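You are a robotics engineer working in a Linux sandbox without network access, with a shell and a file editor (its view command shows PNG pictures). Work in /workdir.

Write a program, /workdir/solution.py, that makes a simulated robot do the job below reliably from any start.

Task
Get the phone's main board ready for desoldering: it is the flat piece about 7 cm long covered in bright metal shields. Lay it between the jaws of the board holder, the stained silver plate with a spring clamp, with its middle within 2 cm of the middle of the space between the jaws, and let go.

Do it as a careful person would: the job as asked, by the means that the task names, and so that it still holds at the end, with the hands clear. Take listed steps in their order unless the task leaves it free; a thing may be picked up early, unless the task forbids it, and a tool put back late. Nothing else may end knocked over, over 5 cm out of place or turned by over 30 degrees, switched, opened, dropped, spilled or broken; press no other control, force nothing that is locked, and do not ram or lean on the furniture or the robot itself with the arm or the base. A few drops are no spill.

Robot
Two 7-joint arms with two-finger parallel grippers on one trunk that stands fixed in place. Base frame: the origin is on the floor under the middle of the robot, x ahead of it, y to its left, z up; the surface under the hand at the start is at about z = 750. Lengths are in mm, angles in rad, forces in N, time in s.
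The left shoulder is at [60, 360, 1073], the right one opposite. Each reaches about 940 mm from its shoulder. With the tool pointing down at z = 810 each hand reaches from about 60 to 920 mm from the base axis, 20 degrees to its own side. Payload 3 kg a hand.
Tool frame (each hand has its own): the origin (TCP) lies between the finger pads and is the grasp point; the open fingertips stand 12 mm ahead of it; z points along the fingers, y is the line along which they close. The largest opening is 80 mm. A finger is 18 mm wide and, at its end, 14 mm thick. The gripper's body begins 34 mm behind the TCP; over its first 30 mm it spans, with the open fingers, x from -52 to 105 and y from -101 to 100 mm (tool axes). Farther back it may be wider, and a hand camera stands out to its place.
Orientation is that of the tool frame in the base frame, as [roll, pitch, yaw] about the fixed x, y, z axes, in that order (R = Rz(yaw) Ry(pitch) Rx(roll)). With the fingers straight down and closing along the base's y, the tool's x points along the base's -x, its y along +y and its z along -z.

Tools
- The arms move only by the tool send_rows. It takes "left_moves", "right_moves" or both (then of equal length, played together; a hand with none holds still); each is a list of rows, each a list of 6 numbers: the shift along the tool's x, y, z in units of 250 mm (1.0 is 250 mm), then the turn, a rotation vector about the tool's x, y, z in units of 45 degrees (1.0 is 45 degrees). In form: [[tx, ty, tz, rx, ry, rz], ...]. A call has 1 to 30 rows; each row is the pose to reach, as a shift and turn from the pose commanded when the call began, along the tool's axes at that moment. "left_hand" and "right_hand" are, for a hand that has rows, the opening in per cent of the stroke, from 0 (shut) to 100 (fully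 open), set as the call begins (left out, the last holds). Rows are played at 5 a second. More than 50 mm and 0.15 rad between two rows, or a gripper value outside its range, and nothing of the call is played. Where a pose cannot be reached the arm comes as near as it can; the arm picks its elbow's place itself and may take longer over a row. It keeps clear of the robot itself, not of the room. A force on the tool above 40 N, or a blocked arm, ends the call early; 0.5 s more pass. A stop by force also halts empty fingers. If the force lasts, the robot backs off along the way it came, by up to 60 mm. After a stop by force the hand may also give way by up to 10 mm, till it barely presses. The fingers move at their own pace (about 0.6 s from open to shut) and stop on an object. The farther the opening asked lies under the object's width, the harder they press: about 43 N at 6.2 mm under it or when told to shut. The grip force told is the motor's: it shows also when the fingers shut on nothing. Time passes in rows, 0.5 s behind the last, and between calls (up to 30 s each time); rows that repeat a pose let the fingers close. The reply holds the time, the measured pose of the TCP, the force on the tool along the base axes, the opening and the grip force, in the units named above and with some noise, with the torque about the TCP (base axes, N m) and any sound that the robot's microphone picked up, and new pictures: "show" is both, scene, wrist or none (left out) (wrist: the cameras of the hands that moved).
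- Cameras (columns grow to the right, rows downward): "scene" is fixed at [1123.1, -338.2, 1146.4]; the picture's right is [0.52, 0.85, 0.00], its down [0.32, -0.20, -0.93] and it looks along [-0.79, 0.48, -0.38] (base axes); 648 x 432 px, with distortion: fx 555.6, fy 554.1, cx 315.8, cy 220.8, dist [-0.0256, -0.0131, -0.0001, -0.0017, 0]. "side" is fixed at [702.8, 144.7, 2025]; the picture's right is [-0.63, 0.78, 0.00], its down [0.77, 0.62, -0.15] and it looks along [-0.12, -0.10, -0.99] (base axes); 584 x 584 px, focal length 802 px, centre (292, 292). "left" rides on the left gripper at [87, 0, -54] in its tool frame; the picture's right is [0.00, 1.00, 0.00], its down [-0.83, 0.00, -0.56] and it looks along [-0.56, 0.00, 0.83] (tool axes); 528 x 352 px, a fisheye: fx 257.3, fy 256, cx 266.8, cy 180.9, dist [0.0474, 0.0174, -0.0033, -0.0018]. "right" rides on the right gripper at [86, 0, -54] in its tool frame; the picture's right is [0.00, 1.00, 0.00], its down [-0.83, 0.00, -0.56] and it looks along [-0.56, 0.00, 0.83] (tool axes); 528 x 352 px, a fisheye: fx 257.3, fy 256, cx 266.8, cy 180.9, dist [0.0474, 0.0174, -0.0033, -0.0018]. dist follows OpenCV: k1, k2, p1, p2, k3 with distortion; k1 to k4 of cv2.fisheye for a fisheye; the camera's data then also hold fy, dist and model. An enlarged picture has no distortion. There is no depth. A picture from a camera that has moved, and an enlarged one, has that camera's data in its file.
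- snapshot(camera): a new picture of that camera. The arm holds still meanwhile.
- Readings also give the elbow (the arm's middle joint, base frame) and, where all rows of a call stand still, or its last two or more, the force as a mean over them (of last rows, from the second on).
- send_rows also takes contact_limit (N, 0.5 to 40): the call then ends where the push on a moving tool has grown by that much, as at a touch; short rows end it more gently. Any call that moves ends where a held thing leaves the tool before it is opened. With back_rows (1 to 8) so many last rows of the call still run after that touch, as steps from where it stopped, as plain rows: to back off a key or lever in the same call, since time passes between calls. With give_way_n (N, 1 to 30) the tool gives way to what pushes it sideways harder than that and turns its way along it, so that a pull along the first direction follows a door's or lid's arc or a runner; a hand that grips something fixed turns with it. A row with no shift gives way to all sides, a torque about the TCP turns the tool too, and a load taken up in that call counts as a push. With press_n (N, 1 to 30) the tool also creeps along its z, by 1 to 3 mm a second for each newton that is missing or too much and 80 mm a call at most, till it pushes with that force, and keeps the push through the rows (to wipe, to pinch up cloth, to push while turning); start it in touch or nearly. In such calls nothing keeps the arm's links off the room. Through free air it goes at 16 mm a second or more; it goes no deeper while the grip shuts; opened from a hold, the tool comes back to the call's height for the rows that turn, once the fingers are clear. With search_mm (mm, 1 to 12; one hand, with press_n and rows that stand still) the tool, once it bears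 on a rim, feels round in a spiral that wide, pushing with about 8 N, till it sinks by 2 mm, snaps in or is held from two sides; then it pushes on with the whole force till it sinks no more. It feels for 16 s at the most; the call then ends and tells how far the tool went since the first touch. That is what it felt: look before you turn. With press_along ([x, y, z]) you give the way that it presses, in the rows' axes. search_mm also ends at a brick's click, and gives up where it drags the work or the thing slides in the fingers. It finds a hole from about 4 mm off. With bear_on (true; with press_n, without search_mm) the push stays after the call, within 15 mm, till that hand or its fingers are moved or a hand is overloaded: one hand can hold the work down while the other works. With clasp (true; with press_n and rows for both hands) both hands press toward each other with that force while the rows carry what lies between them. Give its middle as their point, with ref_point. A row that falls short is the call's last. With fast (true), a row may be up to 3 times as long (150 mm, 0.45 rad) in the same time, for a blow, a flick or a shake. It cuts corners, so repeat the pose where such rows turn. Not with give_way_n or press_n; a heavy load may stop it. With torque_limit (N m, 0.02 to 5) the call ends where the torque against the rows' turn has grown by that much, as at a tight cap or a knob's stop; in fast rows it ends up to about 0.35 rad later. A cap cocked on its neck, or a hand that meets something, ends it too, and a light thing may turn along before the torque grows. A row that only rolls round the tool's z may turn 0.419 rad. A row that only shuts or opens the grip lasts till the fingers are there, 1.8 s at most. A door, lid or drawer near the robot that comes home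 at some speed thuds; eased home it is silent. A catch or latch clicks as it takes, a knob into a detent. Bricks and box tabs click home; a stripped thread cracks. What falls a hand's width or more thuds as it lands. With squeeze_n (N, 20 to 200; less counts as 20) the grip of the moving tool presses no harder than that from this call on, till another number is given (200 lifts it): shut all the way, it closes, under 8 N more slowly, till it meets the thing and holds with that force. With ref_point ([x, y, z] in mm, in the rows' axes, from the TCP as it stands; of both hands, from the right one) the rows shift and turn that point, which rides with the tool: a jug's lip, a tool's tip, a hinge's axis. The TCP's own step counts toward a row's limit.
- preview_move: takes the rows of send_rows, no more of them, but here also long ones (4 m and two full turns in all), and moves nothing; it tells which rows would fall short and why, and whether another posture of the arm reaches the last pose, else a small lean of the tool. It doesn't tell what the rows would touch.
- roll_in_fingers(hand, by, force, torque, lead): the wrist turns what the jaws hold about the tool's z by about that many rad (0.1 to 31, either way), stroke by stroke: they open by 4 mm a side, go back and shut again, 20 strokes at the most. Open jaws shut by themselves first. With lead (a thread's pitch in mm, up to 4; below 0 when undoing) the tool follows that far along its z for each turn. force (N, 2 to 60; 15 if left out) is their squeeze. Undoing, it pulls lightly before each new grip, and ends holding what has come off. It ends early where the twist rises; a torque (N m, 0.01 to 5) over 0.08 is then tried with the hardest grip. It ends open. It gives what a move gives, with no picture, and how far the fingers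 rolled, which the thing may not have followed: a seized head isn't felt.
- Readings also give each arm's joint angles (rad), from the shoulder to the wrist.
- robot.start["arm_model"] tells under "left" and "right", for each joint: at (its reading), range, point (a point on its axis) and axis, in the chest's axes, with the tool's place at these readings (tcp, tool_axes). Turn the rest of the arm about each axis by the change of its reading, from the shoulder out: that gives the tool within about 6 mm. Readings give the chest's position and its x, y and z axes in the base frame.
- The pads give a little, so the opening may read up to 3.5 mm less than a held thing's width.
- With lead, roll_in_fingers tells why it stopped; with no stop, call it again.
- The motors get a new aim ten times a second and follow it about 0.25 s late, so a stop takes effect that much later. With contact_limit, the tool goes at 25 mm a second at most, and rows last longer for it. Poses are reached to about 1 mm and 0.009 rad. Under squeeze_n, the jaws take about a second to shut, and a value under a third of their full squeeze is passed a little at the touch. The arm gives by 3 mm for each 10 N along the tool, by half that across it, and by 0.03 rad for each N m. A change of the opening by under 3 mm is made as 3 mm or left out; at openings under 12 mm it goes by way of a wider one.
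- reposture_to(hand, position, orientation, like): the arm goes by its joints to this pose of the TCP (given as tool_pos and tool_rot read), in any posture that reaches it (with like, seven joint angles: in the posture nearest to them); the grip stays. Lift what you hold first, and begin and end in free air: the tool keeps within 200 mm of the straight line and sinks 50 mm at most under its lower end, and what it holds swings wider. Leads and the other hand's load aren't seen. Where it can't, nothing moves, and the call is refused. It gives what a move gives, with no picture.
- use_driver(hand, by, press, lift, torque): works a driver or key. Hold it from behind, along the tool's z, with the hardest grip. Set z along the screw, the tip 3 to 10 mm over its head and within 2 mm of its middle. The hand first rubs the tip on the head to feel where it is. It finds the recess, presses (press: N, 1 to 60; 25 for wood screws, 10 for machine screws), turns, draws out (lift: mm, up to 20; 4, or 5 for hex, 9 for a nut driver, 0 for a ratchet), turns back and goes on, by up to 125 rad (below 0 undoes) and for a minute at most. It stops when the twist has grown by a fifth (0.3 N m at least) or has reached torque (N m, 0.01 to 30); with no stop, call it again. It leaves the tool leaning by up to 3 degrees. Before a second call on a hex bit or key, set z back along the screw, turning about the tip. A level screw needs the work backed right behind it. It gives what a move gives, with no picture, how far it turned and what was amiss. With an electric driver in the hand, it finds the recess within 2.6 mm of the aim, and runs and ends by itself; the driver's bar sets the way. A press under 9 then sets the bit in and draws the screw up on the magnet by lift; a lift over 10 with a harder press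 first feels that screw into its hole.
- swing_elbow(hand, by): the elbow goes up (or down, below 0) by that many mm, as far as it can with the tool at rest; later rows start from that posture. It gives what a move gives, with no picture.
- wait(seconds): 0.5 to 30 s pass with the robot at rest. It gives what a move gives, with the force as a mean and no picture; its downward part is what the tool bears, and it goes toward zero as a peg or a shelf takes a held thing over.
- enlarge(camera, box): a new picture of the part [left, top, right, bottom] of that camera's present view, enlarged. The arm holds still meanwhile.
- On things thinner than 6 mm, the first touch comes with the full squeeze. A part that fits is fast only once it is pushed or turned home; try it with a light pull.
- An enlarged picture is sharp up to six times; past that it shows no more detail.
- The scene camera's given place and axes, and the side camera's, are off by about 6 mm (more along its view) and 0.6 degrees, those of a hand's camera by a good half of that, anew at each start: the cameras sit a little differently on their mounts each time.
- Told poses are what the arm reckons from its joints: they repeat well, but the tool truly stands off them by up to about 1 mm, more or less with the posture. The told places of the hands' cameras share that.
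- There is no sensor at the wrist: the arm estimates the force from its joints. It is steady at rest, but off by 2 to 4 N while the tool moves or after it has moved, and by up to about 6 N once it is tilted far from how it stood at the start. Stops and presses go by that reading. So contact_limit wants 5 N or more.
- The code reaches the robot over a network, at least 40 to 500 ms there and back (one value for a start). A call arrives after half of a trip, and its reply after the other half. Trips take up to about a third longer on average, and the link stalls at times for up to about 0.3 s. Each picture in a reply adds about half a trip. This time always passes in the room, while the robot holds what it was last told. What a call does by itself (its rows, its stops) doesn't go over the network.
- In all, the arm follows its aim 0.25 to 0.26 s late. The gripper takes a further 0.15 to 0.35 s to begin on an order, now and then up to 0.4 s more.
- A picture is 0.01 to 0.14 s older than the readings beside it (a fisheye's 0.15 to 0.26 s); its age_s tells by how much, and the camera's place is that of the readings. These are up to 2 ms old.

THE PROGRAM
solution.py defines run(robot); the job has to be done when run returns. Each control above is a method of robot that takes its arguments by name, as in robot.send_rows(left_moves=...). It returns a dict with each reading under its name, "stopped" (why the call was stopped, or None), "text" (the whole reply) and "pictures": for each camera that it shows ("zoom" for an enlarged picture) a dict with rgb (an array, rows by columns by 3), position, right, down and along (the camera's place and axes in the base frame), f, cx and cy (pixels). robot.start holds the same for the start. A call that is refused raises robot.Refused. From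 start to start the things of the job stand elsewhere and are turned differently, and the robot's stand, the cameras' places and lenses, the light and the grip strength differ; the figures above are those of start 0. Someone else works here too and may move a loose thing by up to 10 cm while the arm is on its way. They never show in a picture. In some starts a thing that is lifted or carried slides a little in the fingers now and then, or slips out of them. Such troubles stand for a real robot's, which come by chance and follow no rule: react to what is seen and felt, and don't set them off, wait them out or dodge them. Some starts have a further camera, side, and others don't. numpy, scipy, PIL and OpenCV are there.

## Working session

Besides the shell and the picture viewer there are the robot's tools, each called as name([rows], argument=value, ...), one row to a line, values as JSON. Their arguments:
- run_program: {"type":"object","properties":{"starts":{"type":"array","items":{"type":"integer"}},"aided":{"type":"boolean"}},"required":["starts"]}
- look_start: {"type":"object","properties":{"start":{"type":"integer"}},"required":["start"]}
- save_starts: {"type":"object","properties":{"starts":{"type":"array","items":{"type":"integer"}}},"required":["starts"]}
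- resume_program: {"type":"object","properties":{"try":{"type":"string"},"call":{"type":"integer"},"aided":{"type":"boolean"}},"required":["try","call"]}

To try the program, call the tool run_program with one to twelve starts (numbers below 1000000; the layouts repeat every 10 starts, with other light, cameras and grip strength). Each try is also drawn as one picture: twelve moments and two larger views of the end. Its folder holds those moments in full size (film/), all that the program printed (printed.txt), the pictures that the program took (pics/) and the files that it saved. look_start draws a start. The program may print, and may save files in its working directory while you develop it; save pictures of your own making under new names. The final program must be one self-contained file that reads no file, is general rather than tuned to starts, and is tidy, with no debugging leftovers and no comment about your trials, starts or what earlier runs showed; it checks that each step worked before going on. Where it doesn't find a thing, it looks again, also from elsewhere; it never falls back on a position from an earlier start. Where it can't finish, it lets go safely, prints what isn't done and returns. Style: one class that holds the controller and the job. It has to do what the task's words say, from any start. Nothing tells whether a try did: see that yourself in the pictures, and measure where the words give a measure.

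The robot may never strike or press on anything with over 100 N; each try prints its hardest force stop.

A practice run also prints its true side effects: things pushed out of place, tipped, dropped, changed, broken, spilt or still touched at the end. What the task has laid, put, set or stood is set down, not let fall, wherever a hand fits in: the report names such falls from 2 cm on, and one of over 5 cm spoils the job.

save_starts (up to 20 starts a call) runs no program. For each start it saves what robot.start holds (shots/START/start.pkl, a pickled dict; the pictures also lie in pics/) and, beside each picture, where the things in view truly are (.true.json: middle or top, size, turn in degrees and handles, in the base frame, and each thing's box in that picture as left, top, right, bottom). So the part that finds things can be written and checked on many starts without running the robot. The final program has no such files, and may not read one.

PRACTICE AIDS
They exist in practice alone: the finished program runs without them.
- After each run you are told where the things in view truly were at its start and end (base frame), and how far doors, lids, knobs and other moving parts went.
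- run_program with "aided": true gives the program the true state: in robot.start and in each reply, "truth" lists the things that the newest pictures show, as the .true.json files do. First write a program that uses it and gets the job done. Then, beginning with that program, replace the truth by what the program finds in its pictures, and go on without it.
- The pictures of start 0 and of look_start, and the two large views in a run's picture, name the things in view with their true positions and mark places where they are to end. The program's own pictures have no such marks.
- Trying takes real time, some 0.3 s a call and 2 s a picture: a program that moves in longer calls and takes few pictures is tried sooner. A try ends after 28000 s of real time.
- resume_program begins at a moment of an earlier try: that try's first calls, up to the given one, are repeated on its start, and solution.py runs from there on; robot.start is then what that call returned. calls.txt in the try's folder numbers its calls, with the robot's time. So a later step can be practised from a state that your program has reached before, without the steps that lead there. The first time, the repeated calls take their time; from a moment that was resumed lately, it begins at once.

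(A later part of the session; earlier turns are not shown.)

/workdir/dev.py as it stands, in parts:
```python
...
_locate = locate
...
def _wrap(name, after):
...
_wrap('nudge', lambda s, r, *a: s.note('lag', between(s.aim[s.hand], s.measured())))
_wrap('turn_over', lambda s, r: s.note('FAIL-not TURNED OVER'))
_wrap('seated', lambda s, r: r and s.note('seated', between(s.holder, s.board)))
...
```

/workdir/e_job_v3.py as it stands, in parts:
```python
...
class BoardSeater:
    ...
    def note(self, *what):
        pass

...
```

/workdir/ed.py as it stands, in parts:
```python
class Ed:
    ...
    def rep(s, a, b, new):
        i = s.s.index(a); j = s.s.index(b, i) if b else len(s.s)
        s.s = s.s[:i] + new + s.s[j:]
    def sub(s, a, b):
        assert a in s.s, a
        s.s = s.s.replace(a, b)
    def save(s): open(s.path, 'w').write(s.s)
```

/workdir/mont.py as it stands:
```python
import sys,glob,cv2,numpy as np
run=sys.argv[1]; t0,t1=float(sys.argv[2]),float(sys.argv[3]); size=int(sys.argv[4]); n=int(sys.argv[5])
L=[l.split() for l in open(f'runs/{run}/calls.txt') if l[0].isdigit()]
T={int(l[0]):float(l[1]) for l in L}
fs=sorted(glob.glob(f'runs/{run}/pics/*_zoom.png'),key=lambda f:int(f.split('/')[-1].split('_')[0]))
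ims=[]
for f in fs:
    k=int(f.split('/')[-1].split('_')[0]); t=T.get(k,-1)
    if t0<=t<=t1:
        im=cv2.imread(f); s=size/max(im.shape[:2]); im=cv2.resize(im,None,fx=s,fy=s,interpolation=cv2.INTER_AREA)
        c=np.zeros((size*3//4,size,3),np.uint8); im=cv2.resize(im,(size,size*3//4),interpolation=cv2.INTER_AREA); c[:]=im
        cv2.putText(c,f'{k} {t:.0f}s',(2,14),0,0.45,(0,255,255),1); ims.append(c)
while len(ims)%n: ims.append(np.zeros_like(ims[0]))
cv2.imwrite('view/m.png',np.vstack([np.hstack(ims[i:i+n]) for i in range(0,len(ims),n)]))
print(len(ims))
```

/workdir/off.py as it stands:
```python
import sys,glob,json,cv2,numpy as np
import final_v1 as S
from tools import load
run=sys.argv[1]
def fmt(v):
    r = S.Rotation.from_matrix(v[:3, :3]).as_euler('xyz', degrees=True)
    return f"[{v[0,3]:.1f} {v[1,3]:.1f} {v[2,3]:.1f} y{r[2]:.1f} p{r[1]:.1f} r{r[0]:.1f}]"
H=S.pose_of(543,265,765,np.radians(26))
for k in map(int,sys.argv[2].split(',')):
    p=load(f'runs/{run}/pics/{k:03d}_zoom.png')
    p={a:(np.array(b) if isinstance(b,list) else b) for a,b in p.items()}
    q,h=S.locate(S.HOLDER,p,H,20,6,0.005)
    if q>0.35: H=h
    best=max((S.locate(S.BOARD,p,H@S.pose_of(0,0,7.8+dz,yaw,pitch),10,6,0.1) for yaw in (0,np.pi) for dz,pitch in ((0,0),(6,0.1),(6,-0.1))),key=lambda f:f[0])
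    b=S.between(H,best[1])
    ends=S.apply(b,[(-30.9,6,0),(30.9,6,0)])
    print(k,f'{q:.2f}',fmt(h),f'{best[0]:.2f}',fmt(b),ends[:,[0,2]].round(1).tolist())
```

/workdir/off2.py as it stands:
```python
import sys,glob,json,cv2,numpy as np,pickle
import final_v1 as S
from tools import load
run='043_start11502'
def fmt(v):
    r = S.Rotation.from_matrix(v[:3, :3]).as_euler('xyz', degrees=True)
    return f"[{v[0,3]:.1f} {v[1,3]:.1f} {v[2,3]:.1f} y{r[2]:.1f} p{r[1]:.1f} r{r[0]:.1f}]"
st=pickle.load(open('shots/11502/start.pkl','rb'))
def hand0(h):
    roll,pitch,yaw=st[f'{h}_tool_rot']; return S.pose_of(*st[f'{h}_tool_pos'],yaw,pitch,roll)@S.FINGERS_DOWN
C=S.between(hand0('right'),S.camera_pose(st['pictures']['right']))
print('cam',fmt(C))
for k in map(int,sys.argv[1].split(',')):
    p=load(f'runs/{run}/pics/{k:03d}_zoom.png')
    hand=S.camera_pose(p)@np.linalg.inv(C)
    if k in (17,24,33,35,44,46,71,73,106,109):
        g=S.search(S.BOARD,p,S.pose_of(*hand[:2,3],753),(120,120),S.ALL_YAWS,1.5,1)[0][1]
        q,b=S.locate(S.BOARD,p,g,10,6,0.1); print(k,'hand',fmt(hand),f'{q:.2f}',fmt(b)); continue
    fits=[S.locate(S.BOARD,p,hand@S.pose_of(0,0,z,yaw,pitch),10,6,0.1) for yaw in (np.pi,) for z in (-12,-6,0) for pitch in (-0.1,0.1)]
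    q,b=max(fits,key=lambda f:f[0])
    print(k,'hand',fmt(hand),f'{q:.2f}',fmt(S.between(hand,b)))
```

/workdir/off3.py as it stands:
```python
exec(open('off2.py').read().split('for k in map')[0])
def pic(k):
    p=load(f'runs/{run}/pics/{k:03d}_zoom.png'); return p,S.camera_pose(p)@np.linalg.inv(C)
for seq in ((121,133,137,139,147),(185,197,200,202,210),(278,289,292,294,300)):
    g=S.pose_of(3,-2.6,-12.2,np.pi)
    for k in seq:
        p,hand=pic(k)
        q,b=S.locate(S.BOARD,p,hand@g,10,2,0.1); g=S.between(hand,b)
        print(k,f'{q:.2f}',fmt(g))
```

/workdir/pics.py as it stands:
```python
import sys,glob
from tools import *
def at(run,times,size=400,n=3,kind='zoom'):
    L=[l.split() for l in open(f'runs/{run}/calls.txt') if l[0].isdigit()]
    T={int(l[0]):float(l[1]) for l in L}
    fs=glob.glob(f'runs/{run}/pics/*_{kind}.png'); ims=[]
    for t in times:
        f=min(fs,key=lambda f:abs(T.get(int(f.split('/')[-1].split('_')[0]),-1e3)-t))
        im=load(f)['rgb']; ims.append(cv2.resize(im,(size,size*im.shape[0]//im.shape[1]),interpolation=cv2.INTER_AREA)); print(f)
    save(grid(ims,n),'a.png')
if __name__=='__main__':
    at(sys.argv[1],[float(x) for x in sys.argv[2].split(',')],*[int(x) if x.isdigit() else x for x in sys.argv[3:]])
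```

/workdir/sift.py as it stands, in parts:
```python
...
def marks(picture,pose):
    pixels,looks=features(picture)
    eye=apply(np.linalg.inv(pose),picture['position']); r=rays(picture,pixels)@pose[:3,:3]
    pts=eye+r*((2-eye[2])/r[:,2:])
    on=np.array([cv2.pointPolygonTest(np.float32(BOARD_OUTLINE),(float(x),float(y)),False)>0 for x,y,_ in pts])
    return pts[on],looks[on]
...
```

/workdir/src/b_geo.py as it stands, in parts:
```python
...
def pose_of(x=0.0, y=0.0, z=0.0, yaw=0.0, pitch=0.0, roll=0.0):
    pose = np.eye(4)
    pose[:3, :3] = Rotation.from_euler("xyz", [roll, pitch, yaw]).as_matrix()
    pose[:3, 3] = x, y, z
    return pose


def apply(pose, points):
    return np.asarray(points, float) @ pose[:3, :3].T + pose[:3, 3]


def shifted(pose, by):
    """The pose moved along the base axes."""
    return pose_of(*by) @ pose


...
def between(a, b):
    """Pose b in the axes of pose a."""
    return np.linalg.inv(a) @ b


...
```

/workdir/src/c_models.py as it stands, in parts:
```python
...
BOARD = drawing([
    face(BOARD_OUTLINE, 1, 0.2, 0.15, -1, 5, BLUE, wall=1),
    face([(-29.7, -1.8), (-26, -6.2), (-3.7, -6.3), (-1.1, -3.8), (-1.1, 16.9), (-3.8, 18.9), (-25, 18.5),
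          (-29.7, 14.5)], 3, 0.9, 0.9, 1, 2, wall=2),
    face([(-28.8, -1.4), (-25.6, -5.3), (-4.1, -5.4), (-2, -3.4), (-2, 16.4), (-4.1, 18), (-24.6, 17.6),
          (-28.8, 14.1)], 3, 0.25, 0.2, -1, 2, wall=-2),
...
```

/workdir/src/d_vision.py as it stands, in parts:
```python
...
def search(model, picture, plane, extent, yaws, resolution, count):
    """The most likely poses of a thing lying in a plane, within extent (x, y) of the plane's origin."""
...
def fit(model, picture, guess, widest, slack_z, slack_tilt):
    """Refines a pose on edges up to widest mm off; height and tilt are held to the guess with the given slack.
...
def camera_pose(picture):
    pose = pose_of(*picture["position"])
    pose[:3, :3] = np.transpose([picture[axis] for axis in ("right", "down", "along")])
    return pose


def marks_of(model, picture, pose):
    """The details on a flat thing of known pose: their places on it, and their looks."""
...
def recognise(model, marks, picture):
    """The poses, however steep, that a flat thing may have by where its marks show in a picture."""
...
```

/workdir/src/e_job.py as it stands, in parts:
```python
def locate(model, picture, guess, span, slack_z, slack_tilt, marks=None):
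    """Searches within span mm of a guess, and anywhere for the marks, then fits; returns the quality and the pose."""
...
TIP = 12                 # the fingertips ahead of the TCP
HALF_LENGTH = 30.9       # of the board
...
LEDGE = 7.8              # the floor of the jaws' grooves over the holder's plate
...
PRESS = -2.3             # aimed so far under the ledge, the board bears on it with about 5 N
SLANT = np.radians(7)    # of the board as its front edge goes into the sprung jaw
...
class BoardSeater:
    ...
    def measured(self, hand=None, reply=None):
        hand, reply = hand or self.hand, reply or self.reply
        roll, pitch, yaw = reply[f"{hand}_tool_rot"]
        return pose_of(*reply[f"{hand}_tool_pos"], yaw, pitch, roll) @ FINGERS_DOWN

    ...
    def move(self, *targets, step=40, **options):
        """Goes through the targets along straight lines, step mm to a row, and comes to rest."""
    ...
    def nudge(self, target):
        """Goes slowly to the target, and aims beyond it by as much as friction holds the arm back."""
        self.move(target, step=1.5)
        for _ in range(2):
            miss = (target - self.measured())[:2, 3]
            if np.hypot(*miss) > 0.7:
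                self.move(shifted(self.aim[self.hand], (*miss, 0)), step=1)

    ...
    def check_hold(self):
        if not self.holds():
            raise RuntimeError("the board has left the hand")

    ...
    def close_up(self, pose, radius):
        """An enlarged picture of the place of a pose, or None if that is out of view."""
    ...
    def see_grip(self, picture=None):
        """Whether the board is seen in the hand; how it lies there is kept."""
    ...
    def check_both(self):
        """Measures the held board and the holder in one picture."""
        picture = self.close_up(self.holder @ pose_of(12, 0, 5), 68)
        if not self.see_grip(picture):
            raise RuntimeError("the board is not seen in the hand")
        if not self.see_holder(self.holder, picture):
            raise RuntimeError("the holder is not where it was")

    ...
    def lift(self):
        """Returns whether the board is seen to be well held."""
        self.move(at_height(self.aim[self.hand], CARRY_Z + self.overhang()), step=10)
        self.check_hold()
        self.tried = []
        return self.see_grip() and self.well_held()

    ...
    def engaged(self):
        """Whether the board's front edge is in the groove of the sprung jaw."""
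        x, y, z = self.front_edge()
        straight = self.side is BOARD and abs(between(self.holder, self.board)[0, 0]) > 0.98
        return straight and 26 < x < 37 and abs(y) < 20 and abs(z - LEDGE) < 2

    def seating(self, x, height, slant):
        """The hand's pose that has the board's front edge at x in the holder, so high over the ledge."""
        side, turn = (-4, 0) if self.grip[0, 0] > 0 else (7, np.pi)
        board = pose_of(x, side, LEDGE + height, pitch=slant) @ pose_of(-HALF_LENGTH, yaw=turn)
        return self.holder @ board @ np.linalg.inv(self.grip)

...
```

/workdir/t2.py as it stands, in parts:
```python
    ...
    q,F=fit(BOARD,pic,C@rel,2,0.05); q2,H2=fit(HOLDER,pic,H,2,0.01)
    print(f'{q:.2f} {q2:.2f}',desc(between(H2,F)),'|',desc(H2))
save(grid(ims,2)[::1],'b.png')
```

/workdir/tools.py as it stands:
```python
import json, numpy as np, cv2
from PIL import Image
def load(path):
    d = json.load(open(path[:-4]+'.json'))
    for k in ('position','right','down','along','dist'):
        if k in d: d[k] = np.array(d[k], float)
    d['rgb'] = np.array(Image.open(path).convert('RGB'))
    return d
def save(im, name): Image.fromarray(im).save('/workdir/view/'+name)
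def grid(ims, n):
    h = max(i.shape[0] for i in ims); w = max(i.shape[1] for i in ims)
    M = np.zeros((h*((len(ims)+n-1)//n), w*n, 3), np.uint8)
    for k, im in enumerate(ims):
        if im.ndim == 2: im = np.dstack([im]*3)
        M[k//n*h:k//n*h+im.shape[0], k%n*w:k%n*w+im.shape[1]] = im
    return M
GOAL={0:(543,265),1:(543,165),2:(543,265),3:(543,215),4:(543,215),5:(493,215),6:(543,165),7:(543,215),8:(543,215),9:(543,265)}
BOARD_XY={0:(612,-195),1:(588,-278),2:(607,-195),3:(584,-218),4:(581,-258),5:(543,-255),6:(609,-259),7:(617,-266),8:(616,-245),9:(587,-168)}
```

```bash
cd /workdir; for r in runs/039* runs/040* runs/044*; do grep -B1 -A3 "FAIL-not deeper" $r/notes.txt | grep -E "width|FAIL-not lift" | sed -E 's/ B\[.*//; s/FAIL-not //' | tr '\n' '|' | sed "s#^#${r:5} #" | fold -w 400; echo; done | cut -c1-420
```

```text
039_start24 79.7 r lift True [2.5 -1.3 -8.9 y1.8 p-2.7 r0.6] |
039_start35 95.6 r lift True [-2.3 -1.4 -9.5 y0.8 p-1.8 r-0.2] |
039_start41 116.0 r lift True [-2.5 1.2 -8.6 y1.5 p-1.0 r-0.3] |
039_start42 226.2 l lift True [0.5 -0.1 -8.5 y1.0 p-1.4 r0.8] |
039_start47 118.6 r lift True [0.2 -0.2 -8.9 y1.0 p-3.2 r0.0] |
039_start48 99.8 r lift True [2.4 -0.6 -9.7 y2.0 p-2.2 r0.8] |
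039_start49 95.2 l lift None [-2.9 0.0 -12.7 y1.1 p0.3 r0.0] |151.2 l lift True [-3.4 -0.1 -8.5 y1.1 p-1.0 r-0.2] |






044_start11502 146.2 l lift True [-3.5 0.6 -8.9 y0.7 p-2.2 r-0.2] |
044_start7066 93.7 r lift True [-4.1 0.5 -8.8 y0.4 p2.5 r1.9] |
```

```bash
cd /workdir; cat runs/043_start7066/printed.txt; python mont.py 043_start7066 0 2200 200 8
```

```text
attempt: stopped in row 2 (right hand): the held thing left the tool; the commanded pose is now the measured one
attempt: the board's edge is not in the sprung jaw
attempt: the holder is not where it was
The board is clamped between the jaws of the holder.
32
```

View /workdir/view/m.png

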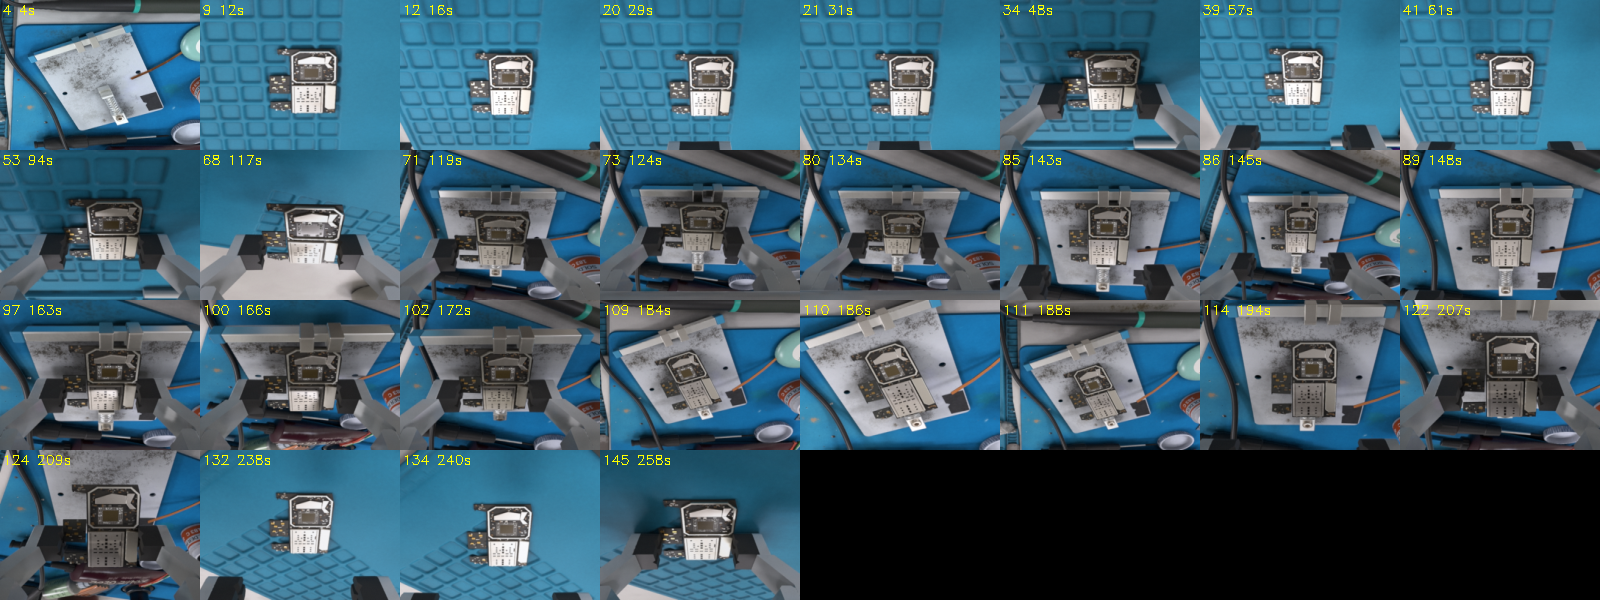

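```bash
cd /workdir; sed -i 's/H=S.pose_of(543,265,765,np.radians(26))/H=S.pose_of(543,float(sys.argv[3]),765,np.radians(26))/; s/for dz,pitch in ((0,0),(6,0.1),(6,-0.1))/for dz,pitch in ((0,0),(6,0.1),(6,-0.1),(-3,0.1),(-3,-0.1),(12,0.1),(24,0.1))/' off.py; python off.py 043_start7066 71,73,80,85,89,97,109,110,114 165; python pics.py 043_start7066 124,134,143,148,163,166 520
```

```text
71 0.49 [547.6 166.8 763.3 y25.6 p-0.4 r-0.2] 0.57 [-11.4 -3.1 34.3 y-0.0 p6.8 r-0.1] [[-42.1, 37.9], [19.3, 30.6]]
73 0.47 [547.3 166.6 763.1 y25.7 p-0.4 r-0.2] 0.58 [-9.4 -3.4 20.3 y-0.0 p6.8 r0.3] [[-40.1, 24.0], [21.3, 16.7]]
80 0.47 [547.3 166.6 763.0 y25.7 p-0.3 r0.2] 0.51 [1.6 -3.0 14.6 y-0.1 p5.6 r0.1] [[-29.2, 17.6], [32.3, 11.6]]
85 0.66 [548.8 167.4 763.6 y25.6 p-0.3 r-0.0] 0.80 [-0.0 -3.1 9.9 y-0.2 p-4.0 r-0.2] [[-30.8, 7.7], [30.8, 12.1]]
89 0.78 [549.4 167.3 763.6 y25.5 p-0.3 r-0.1] 0.84 [-0.0 -3.1 9.9 y-0.1 p-3.9 r-0.3] [[-30.8, 7.7], [30.8, 11.9]]
97 0.44 [548.9 166.9 763.3 y25.6 p-0.3 r0.4] 0.66 [0.2 -3.3 9.9 y-0.0 p-3.9 r-0.4] [[-30.6, 7.8], [31.1, 12.0]]
109 0.75 [534.1 157.6 764.6 y25.3 p-0.1 r-0.3] 0.88 [16.0 -3.2 11.0 y0.6 p-21.8 r0.4] [[-12.7, -0.4], [44.6, 22.5]]
110 0.74 [534.1 157.7 764.4 y25.4 p-0.2 r-0.3] 0.93 [16.0 -3.2 11.2 y0.6 p-21.6 r0.3] [[-12.8, -0.1], [44.7, 22.6]]
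114 0.73 [534.4 159.7 763.5 y25.4 p-0.2 r-0.0] 0.92 [15.9 -3.2 11.3 y0.7 p-21.7 r0.3] [[-12.9, -0.1], [44.5, 22.7]]
runs/043_start7066/pics/073_zoom.png
runs/043_start7066/pics/080_zoom.png
runs/043_start7066/pics/085_zoom.png
runs/043_start7066/pics/089_zoom.png
runs/043_start7066/pics/097_zoom.png
runs/043_start7066/pics/100_zoom.png
```

View /workdir/view/a.png

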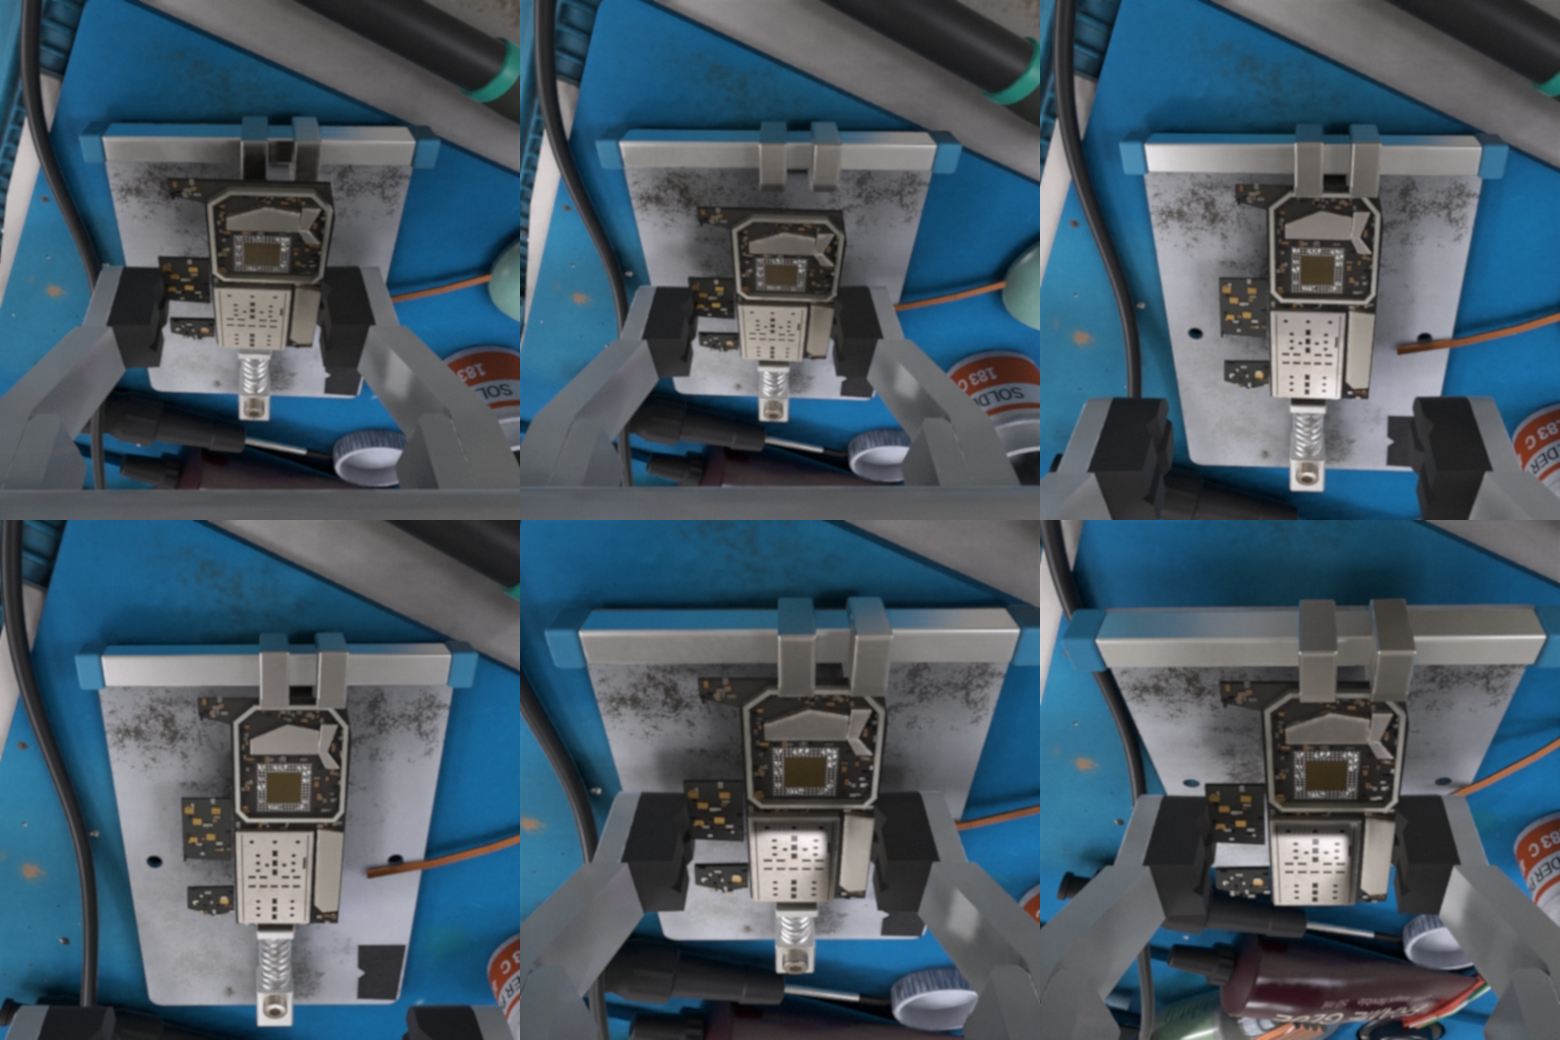

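save_starts(starts=[7066])

```text
shots/7066: start.pkl, pics/000_scene.true.json, pics/000_right.true.json, pics/000_left.true.json, pics/000_side.true.json
```

```bash
cd /workdir; cat > off4.py <<'E'
exec(open('off2.py').read().split('for k in map')[0].replace('11502','7066'))
def pic(k):
    p=load(f'runs/{run}/pics/{k:03d}_zoom.png'); return p,S.camera_pose(p)@np.linalg.inv(C)
p,hand=pic(21); q,b=S.locate(S.BOARD,p,S.pose_of(609,-259,753),10,6,0.1); print(q,fmt(b)); marks=S.marks_of(S.BOARD,p,b)
g=S.pose_of(-2.5,0,-12.2); H=S.pose_of(547,167,765,np.radians(26))
for k in (53,68,71,73,80):
    p,hand=pic(k)
    q,b=S.locate(S.BOARD,p,hand@g,10,2,0.1); g=S.between(hand,b)
    print(k,'hand',fmt(hand),f'{q:.2f}',fmt(g))
    for pose in S.recognise(S.BOARD,marks,p):
        q2,b2=S.fit(S.BOARD,p,pose,3,6,0.2); print('    marks',fmt(S.between(hand,pose)),f'{q2:.2f}',fmt(S.between(hand,b2)))
    if k>70:
        q,H=S.locate(S.HOLDER,p,H,20,6,0.005); print('   H',f'{q:.2f}',fmt(H),S.apply(S.between(H,b),(30.9,0,0)).round(1))
E
sleep 5; python off4.py
```

```text
cam [-86.0 0.8 53.3 y89.9 p0.0 r145.7]
0.6918833437383809 [613.8 -259.3 752.5 y0.2 p-0.1 r-0.1]
53 hand [618.8 -264.0 765.4 y-0.2 p-0.0 r-0.0] 0.64 [-2.8 -0.4 -13.0 y0.7 p-0.8 r-0.3]
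    marks [-2.8 -0.3 -13.1 y0.8 p-0.9 r0.5] 0.63 [-2.8 -0.4 -13.0 y0.7 p-0.8 r-0.3]
    marks [-7.0 0.1 -8.5 y177.8 p-74.1 r-178.3] 0.16 [-5.0 0.7 -10.7 y167.9 p-73.4 r-170.4]
68 hand [539.5 -246.4 805.5 y-70.0 p0.1 r-0.1] 0.54 [-2.7 -0.2 -9.4 y0.4 p2.0 r2.4]
    marks [-3.3 -0.2 -9.2 y0.4 p1.3 r3.5] 0.54 [-2.7 -0.2 -9.4 y0.4 p2.0 r2.4]
    marks [-10.1 0.3 -2.4 y176.6 p-71.0 r179.3] 0.14 [-7.5 0.6 -2.9 y171.3 p-74.2 r-176.4]
71 hand [541.1 161.1 806.8 y25.3 p4.5 r-2.8] 0.57 [-2.5 -0.2 -9.5 y0.4 p1.9 r2.4]
    marks [-3.1 -0.2 -9.4 y0.3 p0.5 r3.7] 0.57 [-2.5 -0.2 -9.5 y0.4 p1.9 r2.4]
    marks [-8.7 -0.2 -2.9 y-179.4 p-69.1 r176.1] 0.11 [-13.1 0.5 0.8 y-175.7 p-63.7 r169.3]
   H 0.48 [547.6 166.8 763.3 y25.6 p-0.3 r-0.2] [19.3 -3.1 30.6]
73 hand [543.0 161.4 792.6 y25.3 p4.5 r-2.3] 0.51 [-2.7 -0.2 -9.4 y0.4 p1.9 r2.3]
    marks [-3.3 -0.2 -9.2 y0.4 p0.7 r3.9] 0.50 [-2.7 -0.2 -9.4 y0.4 p1.9 r2.3]
    marks [-11.1 -0.3 -1.5 y-174.3 p-69.9 r172.4] 0.10 [-8.5 0.7 -2.7 y171.3 p-72.2 r179.4]
   H 0.47 [547.3 166.6 763.1 y25.7 p-0.4 r-0.2] [21.3 -3.5 16.7]
80 hand [552.6 166.4 786.9 y25.3 p3.6 r-2.2] 0.48 [-2.6 -0.2 -9.5 y0.4 p1.7 r2.6]
    marks [-3.0 -0.2 -9.4 y0.2 p0.4 r3.0] 0.47 [-2.7 -0.2 -9.5 y0.4 p1.7 r2.6]
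    marks [-11.8 -0.5 -0.9 y-174.5 p-71.5 r173.2] 0.13 [-11.1 0.9 -0.8 y169.9 p-79.3 r-175.2]
   H 0.47 [547.3 166.6 763.0 y25.7 p-0.3 r0.1] [32.3 -3.1 11.5]
```

```bash
cd /workdir; cat > st.py <<'E'
import glob,re,sys,numpy as np
rows=[]
for f in sorted(glob.glob('runs/*/notes.txt')):
    if int(f[5:8])<int(sys.argv[1]): continue
    L=[l for l in open(f) if re.search(r' (both|lag|seated) |FAIL (?!.*not)',l)]
    num=lambda s:[float(x) for x in re.findall(r'-?\d+\.?\d*',s)]
    for i,l in enumerate(L[:-3]):
        if ' both ' in l and ' both ' in L[i-1] and ' lag ' in L[i+1] and num(L[i-1].split('] [')[1])[2]>22:
            e=num(l.split('] [')[1]); lag=num(L[i+1].split('lag')[1])[:3]
            nxt=[x for x in L[i+2:i+5] if ' both ' in x]
            e2=num(nxt[0].split('] [')[1]) if nxt else None
            print(f[5:-10],l.split()[1],'edge',e,'lag',lag,'then',e2)
E
python st.py 36
```

```text
036_start24 r edge [22.0, -4.5, 14.5] lag [-0.2, 0.2, -0.6] then [32.7, -4.0, 7.3]
036_start35 r edge [21.9, -4.6, 14.8] lag [0.1, 0.4, -0.7] then [32.7, -4.3, 7.3]
036_start41 r edge [23.7, -4.6, 14.1] lag [1.4, 0.1, -1.1] then [31.9, -4.0, 6.5]
036_start42 l edge [20.4, 7.8, 14.1] lag [-1.5, 0.8, -1.4] then [32.2, 7.4, 7.5]
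036_start47 r edge [23.2, -4.4, 13.2] lag [1.6, -0.2, -1.6] then [32.5, -4.2, 7.5]
036_start48 r edge [21.2, -3.6, 14.7] lag [-1.6, 0.1, -0.6] then [32.0, -3.7, 7.4]
036_start49 l edge [21.1, -3.1, 15.2] lag [-1.1, 1.2, -0.3] then [32.0, -3.5, 7.4]
039_start24 r edge [22.7, 7.1, 14.6] lag [-0.1, -0.7, -0.3] then [28.0, 6.7, 7.4]
039_start35 r edge [21.1, -3.6, 14.8] lag [-1.3, 0.1, -0.9] then [31.5, -3.5, 7.4]
039_start41 r edge [22.9, -4.5, 13.9] lag [0.9, -0.5, -0.3] then [31.8, -4.4, 7.4]
039_start42 l edge [21.9, -4.7, 13.6] lag [-0.1, -0.3, -1.0] then [32.5, -4.3, 7.2]
039_start47 r edge [21.9, -4.0, 16.3] lag [-0.9, 0.1, 1.4] then [30.6, -3.9, 7.5]
039_start48 r edge [24.3, -5.3, 14.2] lag [2.2, -1.6, -0.6] then [32.2, -4.0, 7.5]
039_start49 l edge [22.5, -4.1, 15.4] lag [-0.0, -0.1, -0.0] then [31.9, -4.1, 7.4]
044_start11502 l edge [20.5, -3.6, 15.3] lag [-1.6, 0.4, 0.4] then [31.8, -3.9, 7.4]
044_start7066 r edge [23.1, -4.2, 15.8] lag [0.5, -0.4, 0.8] then [32.3, -4.1, 7.1]
```

```bash
cd /workdir; cat ed.py; cat xr.py; cat xr1.py | head -30; cp src/e_job.py e_job_v5.py; head -14 src/e_job.py
```

```text
class Ed:
    def __init__(s, path='src/e_job.py'): s.path = path; s.s = open(path).read()
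    def rep(s, a, b, new):
        i = s.s.index(a); j = s.s.index(b, i) if b else len(s.s)
        s.s = s.s[:i] + new + s.s[j:]
    def sub(s, a, b):
        assert a in s.s, a
        s.s = s.s.replace(a, b)
    def save(s): open(s.path, 'w').write(s.s)


def run(robot):
    now = robot.start
    first = pickle.load(open('/workdir/shots/%d/start.pkl' % START, 'rb'))
    s = BoardSeater(robot)
    robot.start = first
    s.holder = pose_of(*GOALXY, 765, np.radians(26)); s.lane = s.holder[:2, 3]; s.holder_seen = True
    s.make_room = lambda: None
    s.work()


def run(robot):
    now = robot.start
    first = pickle.load(open('/workdir/shots/%d/start.pkl' % START, 'rb'))
    s = BoardSeater(robot)
    robot.start = first
    s.holder = pose_of(*GOALXY, 765, np.radians(26)); s.lane = s.holder[:2, 3]; s.holder_seen = True
    s.make_room = lambda: None
    s.work()
START=33; GOALXY=(543,215)


def locate(model, picture, guess, span, slack_z, slack_tilt, marks=None):
    """Searches within span mm of a guess, and anywhere for the marks, then fits; returns the quality and the pose."""
    if picture is None:
        return 0.0, guess
    _, pose = search(model, picture, guess, (span, span), np.arange(-3, 4) * 0.05, model["spacing"] / 2, 1)[0]
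    fits = [fit(model, picture, start, widest, slack_z, slack_tilt)
            for start, widest in ((pose, 4), (pose, 2), (guess, 2))]
    if marks is not None and max(quality for quality, _ in fits) < 0.75:
        fits += [fit(model, picture, pose, 3, 6, 0.2) for pose in recognise(model, marks, picture)]
    return max(fits, key=lambda f: f[0])
```

```bash
cd /workdir; cat > e1.py <<'E'
from ed import Ed
e=Ed()
e.rep('def locate(','def bare_mat','''def locate(model, picture, guess, span, slack_z, slack_tilt, marks=None):
    """Searches within span mm of a guess, then fits; returns the quality and the pose.

    With marks, a doubtful fit is tried again from wherever they show, and from other heights and slopes.
    """
    if picture is None:
        return 0.0, guess
    _, pose = search(model, picture, guess, (span, span), np.arange(-3, 4) * 0.05, model["spacing"] / 2, 1)[0]
    quality, pose = max((fit(model, picture, start, widest, slack_z, slack_tilt)
                         for start, widest in ((pose, 4), (pose, 2), (guess, 2))), key=lambda f: f[0])
    fits = [(quality, pose)]
    if marks is not None and quality < 0.75:
        fits += [fit(model, picture, start, 3, 6, 0.2) for start in recognise(model, marks, picture)]
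    if marks is not None and 0.3 < max(f[0] for f in fits) < 0.6:
        ray = (picture["position"] - pose[:3, 3]) / np.linalg.norm(picture["position"] - pose[:3, 3])
        fits += [fit(model, picture, shifted(pose, nearer * ray) @ pose_of(pitch=slope), 4, 6, 0.1)
                 for nearer in (-4, 0, 4) for slope in (-0.15, 0.15)]
    return max(fits, key=lambda f: f[0])


''')
e.sub('''        quality, pose = locate(self.side, picture or self.close_up(guess, 48), guess, 10, 2, 0.1)
''','''        marks = self.marks if self.side is BOARD else None
        quality, pose = locate(self.side, picture or self.close_up(guess, 48), guess, 10, 2, 0.1, marks)
''')
e.sub('''        self.board = None
''','''        self.sag = 0             # how far the hand stays under its aim at the holder
        self.board = None
''')
e.rep('        tips = shifted(self.aim[self.hand], (0, 0, -TIP))','    def overhang','''        tips = shifted(self.aim[self.hand], (0, 0, -TIP))

        def rock(*stages):
            self.move(*(tips @ pose_of(z=height, pitch=lean) @ pose_of(z=TIP) for height, lean in stages), step=6)

        for _ in range(5):
            self.check_hold()
            depth, slope = self.grip[2, 3] + TIP, self.grip[2, 0] * self.grip[0, 0]
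            if depth < 2.5:
                rock((7, 0), (6, 0.8), (7, 0.2), (2, -0.27), (7, 0))
            elif abs(slope) > 0.09:
                lean = -0.35 * np.sign(slope)
                level = (HALF_LENGTH + np.sign(lean) * self.grip[0, 3]) * np.sin(abs(lean)) - depth
                rock((level + 7, lean), (max(level, 3), lean))
                rock((level + 7, lean), (7, 0))
            else:
                return
            self.see_grip()

    def unhook(self):
        """Frees the held board from a groove that an end of it lies in, so that the holder is not lifted with it."""
        for x, y, z in self.ends():
            if 26 < abs(x) < 37 and abs(y) < 25 and abs(z - LEDGE) < 2:
                other_end = self.holder @ pose_of(-x, 0, LEDGE)
                hand = between(other_end, self.aim[self.hand])
                self.move(*(other_end @ pose_of(-3.5 * np.sign(x), 0, PRESS, pitch=-slant * np.sign(x)) @ hand
                            for slant in (0, SLANT)), step=1.5)
                return

''')
e.sub('''Each time that one of its ends bears on the mat, its edges ride farther up between the fingers.
''','''Each time that one of its ends bears on the mat, its edges ride farther up between the fingers.
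        If it is left aslope there, its lower end is pressed level.
''')
e.sub('''    def front_edge(self):''','''    def ends(self):
        """Where the board's lower edges meet the jaws, in the holder's axes."""
        return apply(between(self.holder, self.board), [(-HALF_LENGTH, 6, 0), (HALF_LENGTH, 6, 0)])

    def front_edge(self):''')
e.sub('''        ends = apply(board, [(-HALF_LENGTH, 6, 0), (HALF_LENGTH, 6, 0)])
        return abs(board[0, 3]) < 1 and abs(board[1, 3]) < 15 and np.abs(ends[:, 2] - LEDGE).max() < 1''',
'''        return abs(board[0, 3]) < 1 and abs(board[1, 3]) < 15 and np.abs(self.ends()[:, 2] - LEDGE).max() < 1''')
e.sub('LEDGE + height, pitch=slant)','LEDGE + height + self.sag, pitch=slant)')
e.rep('        self.move(self.seating(22, 16, SLANT), self.seating(22, 7','    def clamp','''        self.move(self.seating(22, 16, SLANT), step=4)
        for _ in range(3):
            self.move(self.seating(22, 7, SLANT), step=4)
            self.check_both()
            self.sag = (self.aim[self.hand] - self.measured())[2, 3]
            self.move(self.seating(22, 2.2, SLANT), step=1.5)
            self.nudge(self.seating(28.5, 2.2, SLANT))
            self.move(shifted(self.aim[self.hand], (0, 0, PRESS - 2.2)), step=1.5)
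            self.check_both()
            if self.engaged():
                return
        raise RuntimeError("the board's edge does not go into the sprung jaw")

''')
e.sub('''            if not self.lift() or''','''            self.unhook()
            if not self.lift() or''')
e.save()
E
PYTHONPATH=. python e1.py; cat >> dev.py <<'E'
_wrap('unhook', lambda s, r: s.note('unhook', s.ends().ravel()))
E
cp xr.py xr1.py; echo "START=7066; GOALXY=(548,167)" >> xr1.py; ./mk.sh dev.py xr1.py; sed -n 80,92p runs/043_start7066/calls.txt; awk 'length>120' src/*.py; grep -n "^ *1[0-9] \|" /dev/null; python off3.py >/dev/null; sed 's/import final_v1 as S/import solution as S/' off2.py > off2n.py; cat > off3n.py <<'E'
exec(open('off2n.py').read().split('for k in map')[0])
def pic(k):
    p=load(f'runs/{run}/pics/{k:03d}_zoom.png'); return p,S.camera_pose(p)@np.linalg.inv(C)
p,hand=pic(35); q,b=S._locate(S.BOARD,p,S.pose_of(598,-108,753,0.13),10,6,0.1); marks=S.marks_of(S.BOARD,p,b)
for mk in (marks,(marks[0][:3],marks[1][:3])):
  for k in (133,197,289):
    g=S.pose_of(3,-2.6,-12.2,np.pi); p,hand=pic(k)
    q,b=S._locate(S.BOARD,p,hand@g,10,2,0.1,mk); print(k,f'{q:.2f}',fmt(S.between(hand,b)))
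E
python off3n.py
```

```text
80 134.1 s enlarge
81 136.0 s send_rows
82 136.1 s enlarge
83 139.1 s send_rows
84 140.9 s send_rows
85 143.3 s send_rows
86 145.0 s send_rows
87 147.5 s send_rows
88 147.6 s enlarge
89 148.0 s enlarge
90 148.3 s enlarge
91 151.8 s send_rows
92 151.8 s enlarge
cam [-86.6 0.7 53.7 y90.0 p0.0 r145.7]
133 0.86 [1.4 -2.6 -6.9 y-178.7 p10.5 r0.1]
197 0.86 [1.7 -2.6 -6.9 y-178.9 p10.3 r0.2]
289 0.86 [0.8 -2.6 -7.1 y-178.7 p7.8 r-0.1]
133 0.86 [1.4 -2.6 -6.9 y-178.7 p10.5 r0.1]
197 0.86 [1.7 -2.6 -6.9 y-178.9 p10.3 r0.2]
289 0.86 [0.8 -2.6 -7.1 y-178.7 p7.8 r-0.1]
```

resume_program(try="043_start7066", call=86, aided=true)

```text
start 7066: the program ran to its end; ended at 282 s after 154 calls; force stops 0; side effects: none; picture: runs/047_start7066/film.png
truly, at the start (base frame, mm): phone main board middle [609.0, -259.0, 754.0], turned -90.0 degrees; holder jaws top [543.0, 165.0, 772.0], turned -64.0 degrees; zoom knob middle [522.0, 327.0, 997.0], turned to 0.0 degrees (shut 0.0, open 270.0); ring light thumbscrew middle [538.0, 307.0, 971.0], turned to -0.0 degrees (shut 0.0, open 360.0); microscope head middle [562.0, 350.0, 1048.0], slid to -0.0 (shut -20.0, open 20.0); focus knob middle [661.0, 274.0, 965.0], turned to -0.2 degrees (shut -300.0, open 300.0); soldering iron middle [471.0, 205.0, 764.0], turned 180.0 degrees; solder wick spool middle [511.0, 255.0, 764.0], turned -90.0 degrees; copper wick middle middle [540.0, 220.0, 764.0], turned to 0.2 degrees (shut -60.0, open 60.0); copper wick end middle [550.0, 206.0, 765.0], turned to 0.0 degrees (shut -60.0, open 60.0); holder jaw middle [569.0, 178.0, 771.0], slid to -3.0 (shut -3.0, open 8.0); board holder middle [560.0, 173.0, 769.0], turned -64.0 degrees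; solder paste jar middle [566.0, 270.0, 775.0], turned 10.0 degrees; plastic pry pick middle [545.0, -150.0, 753.0], turned -90.0 degrees; stencil case middle [512.0, -150.0, 754.0], turned -90.0 degrees; steel dipping dish middle [705.0, -410.0, 764.0], turned -90.0 degrees
truly, at the end (base frame, mm): phone main board middle [545.0, 162.0, 777.0], turned -64.0 degrees; holder jaws top [529.0, 158.0, 772.0], turned -65.0 degrees; stencil case middle [512.0, -150.0, 754.0], turned -90.0 degrees; plastic pry pick middle [545.0, -150.0, 753.0], turned -90.0 degrees; flux syringe cap middle [529.0, -90.0, 762.0], turned 118.0 degrees; grey screwdriver middle [528.0, -57.0, 761.0], turned 125.0 degrees; earpiece speaker middle [554.0, -102.0, 754.0], turned -89.0 degrees; flux syringe middle [562.0, -72.0, 762.0], turned 118.0 degrees; phone battery middle [617.0, -130.0, 760.0], turned -91.0 degrees; opened phone middle [629.0, -132.0, 757.0], turned -91.0 degrees; used wick piece middle [551.0, -14.0, 753.0], turned -90.0 degrees; toothbrush middle [525.0, 17.0, 758.0], turned 129.0 degrees; flex cable middle [633.0, -61.0, 755.0], turned -90.0 degrees; charging board middle [627.0, -36.0, 754.0], turned -90.0 degrees; alcohol bottle cap middle [697.0, -38.0, 868.0], turned -138.0 degrees; steel spatula middle [608.0, 7.0, 755.0], turned 128.0 degrees
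truly, parts that move: zoom knob turns from 0 (shut) to 270 (open) degrees: 0 at the start, 0 to 0 on the way, 0 at the end; ring light thumbscrew turns from 0 (shut) to 360 (open) degrees: -0 at the start, -0 to -0 on the way, -0 at the end; microscope head slides from -20 (shut) to 20 (open) mm: -0 at the start, -0 to -0 on the way, -0 at the end; focus knob turns from -300 (shut) to 300 (open) degrees: -0.2 at the start, -0.2 to -0.2 on the way, -0.2 at the end; copper wick middle turns from -60 (shut) to 60 (open) degrees: 0.2 at the start, 0.2 to 0.6 on the way, 0.6 at the end; copper wick end turns from -60 (shut) to 60 (open) degrees: 0 at the start, 0 to 0.1 on the way, 0.1 at the end; holder jaw slides from -3 (shut) to 8 (open) mm: -3 at the start, -3 to 1.1 on the way, -3 at the end; tweezers arm turns from 0 (shut) to 3 (open) degrees: -0 at the start, -0 to -0 on the way, -0 at the end
Not done: the board is not clamped between the jaws of the holder.
```

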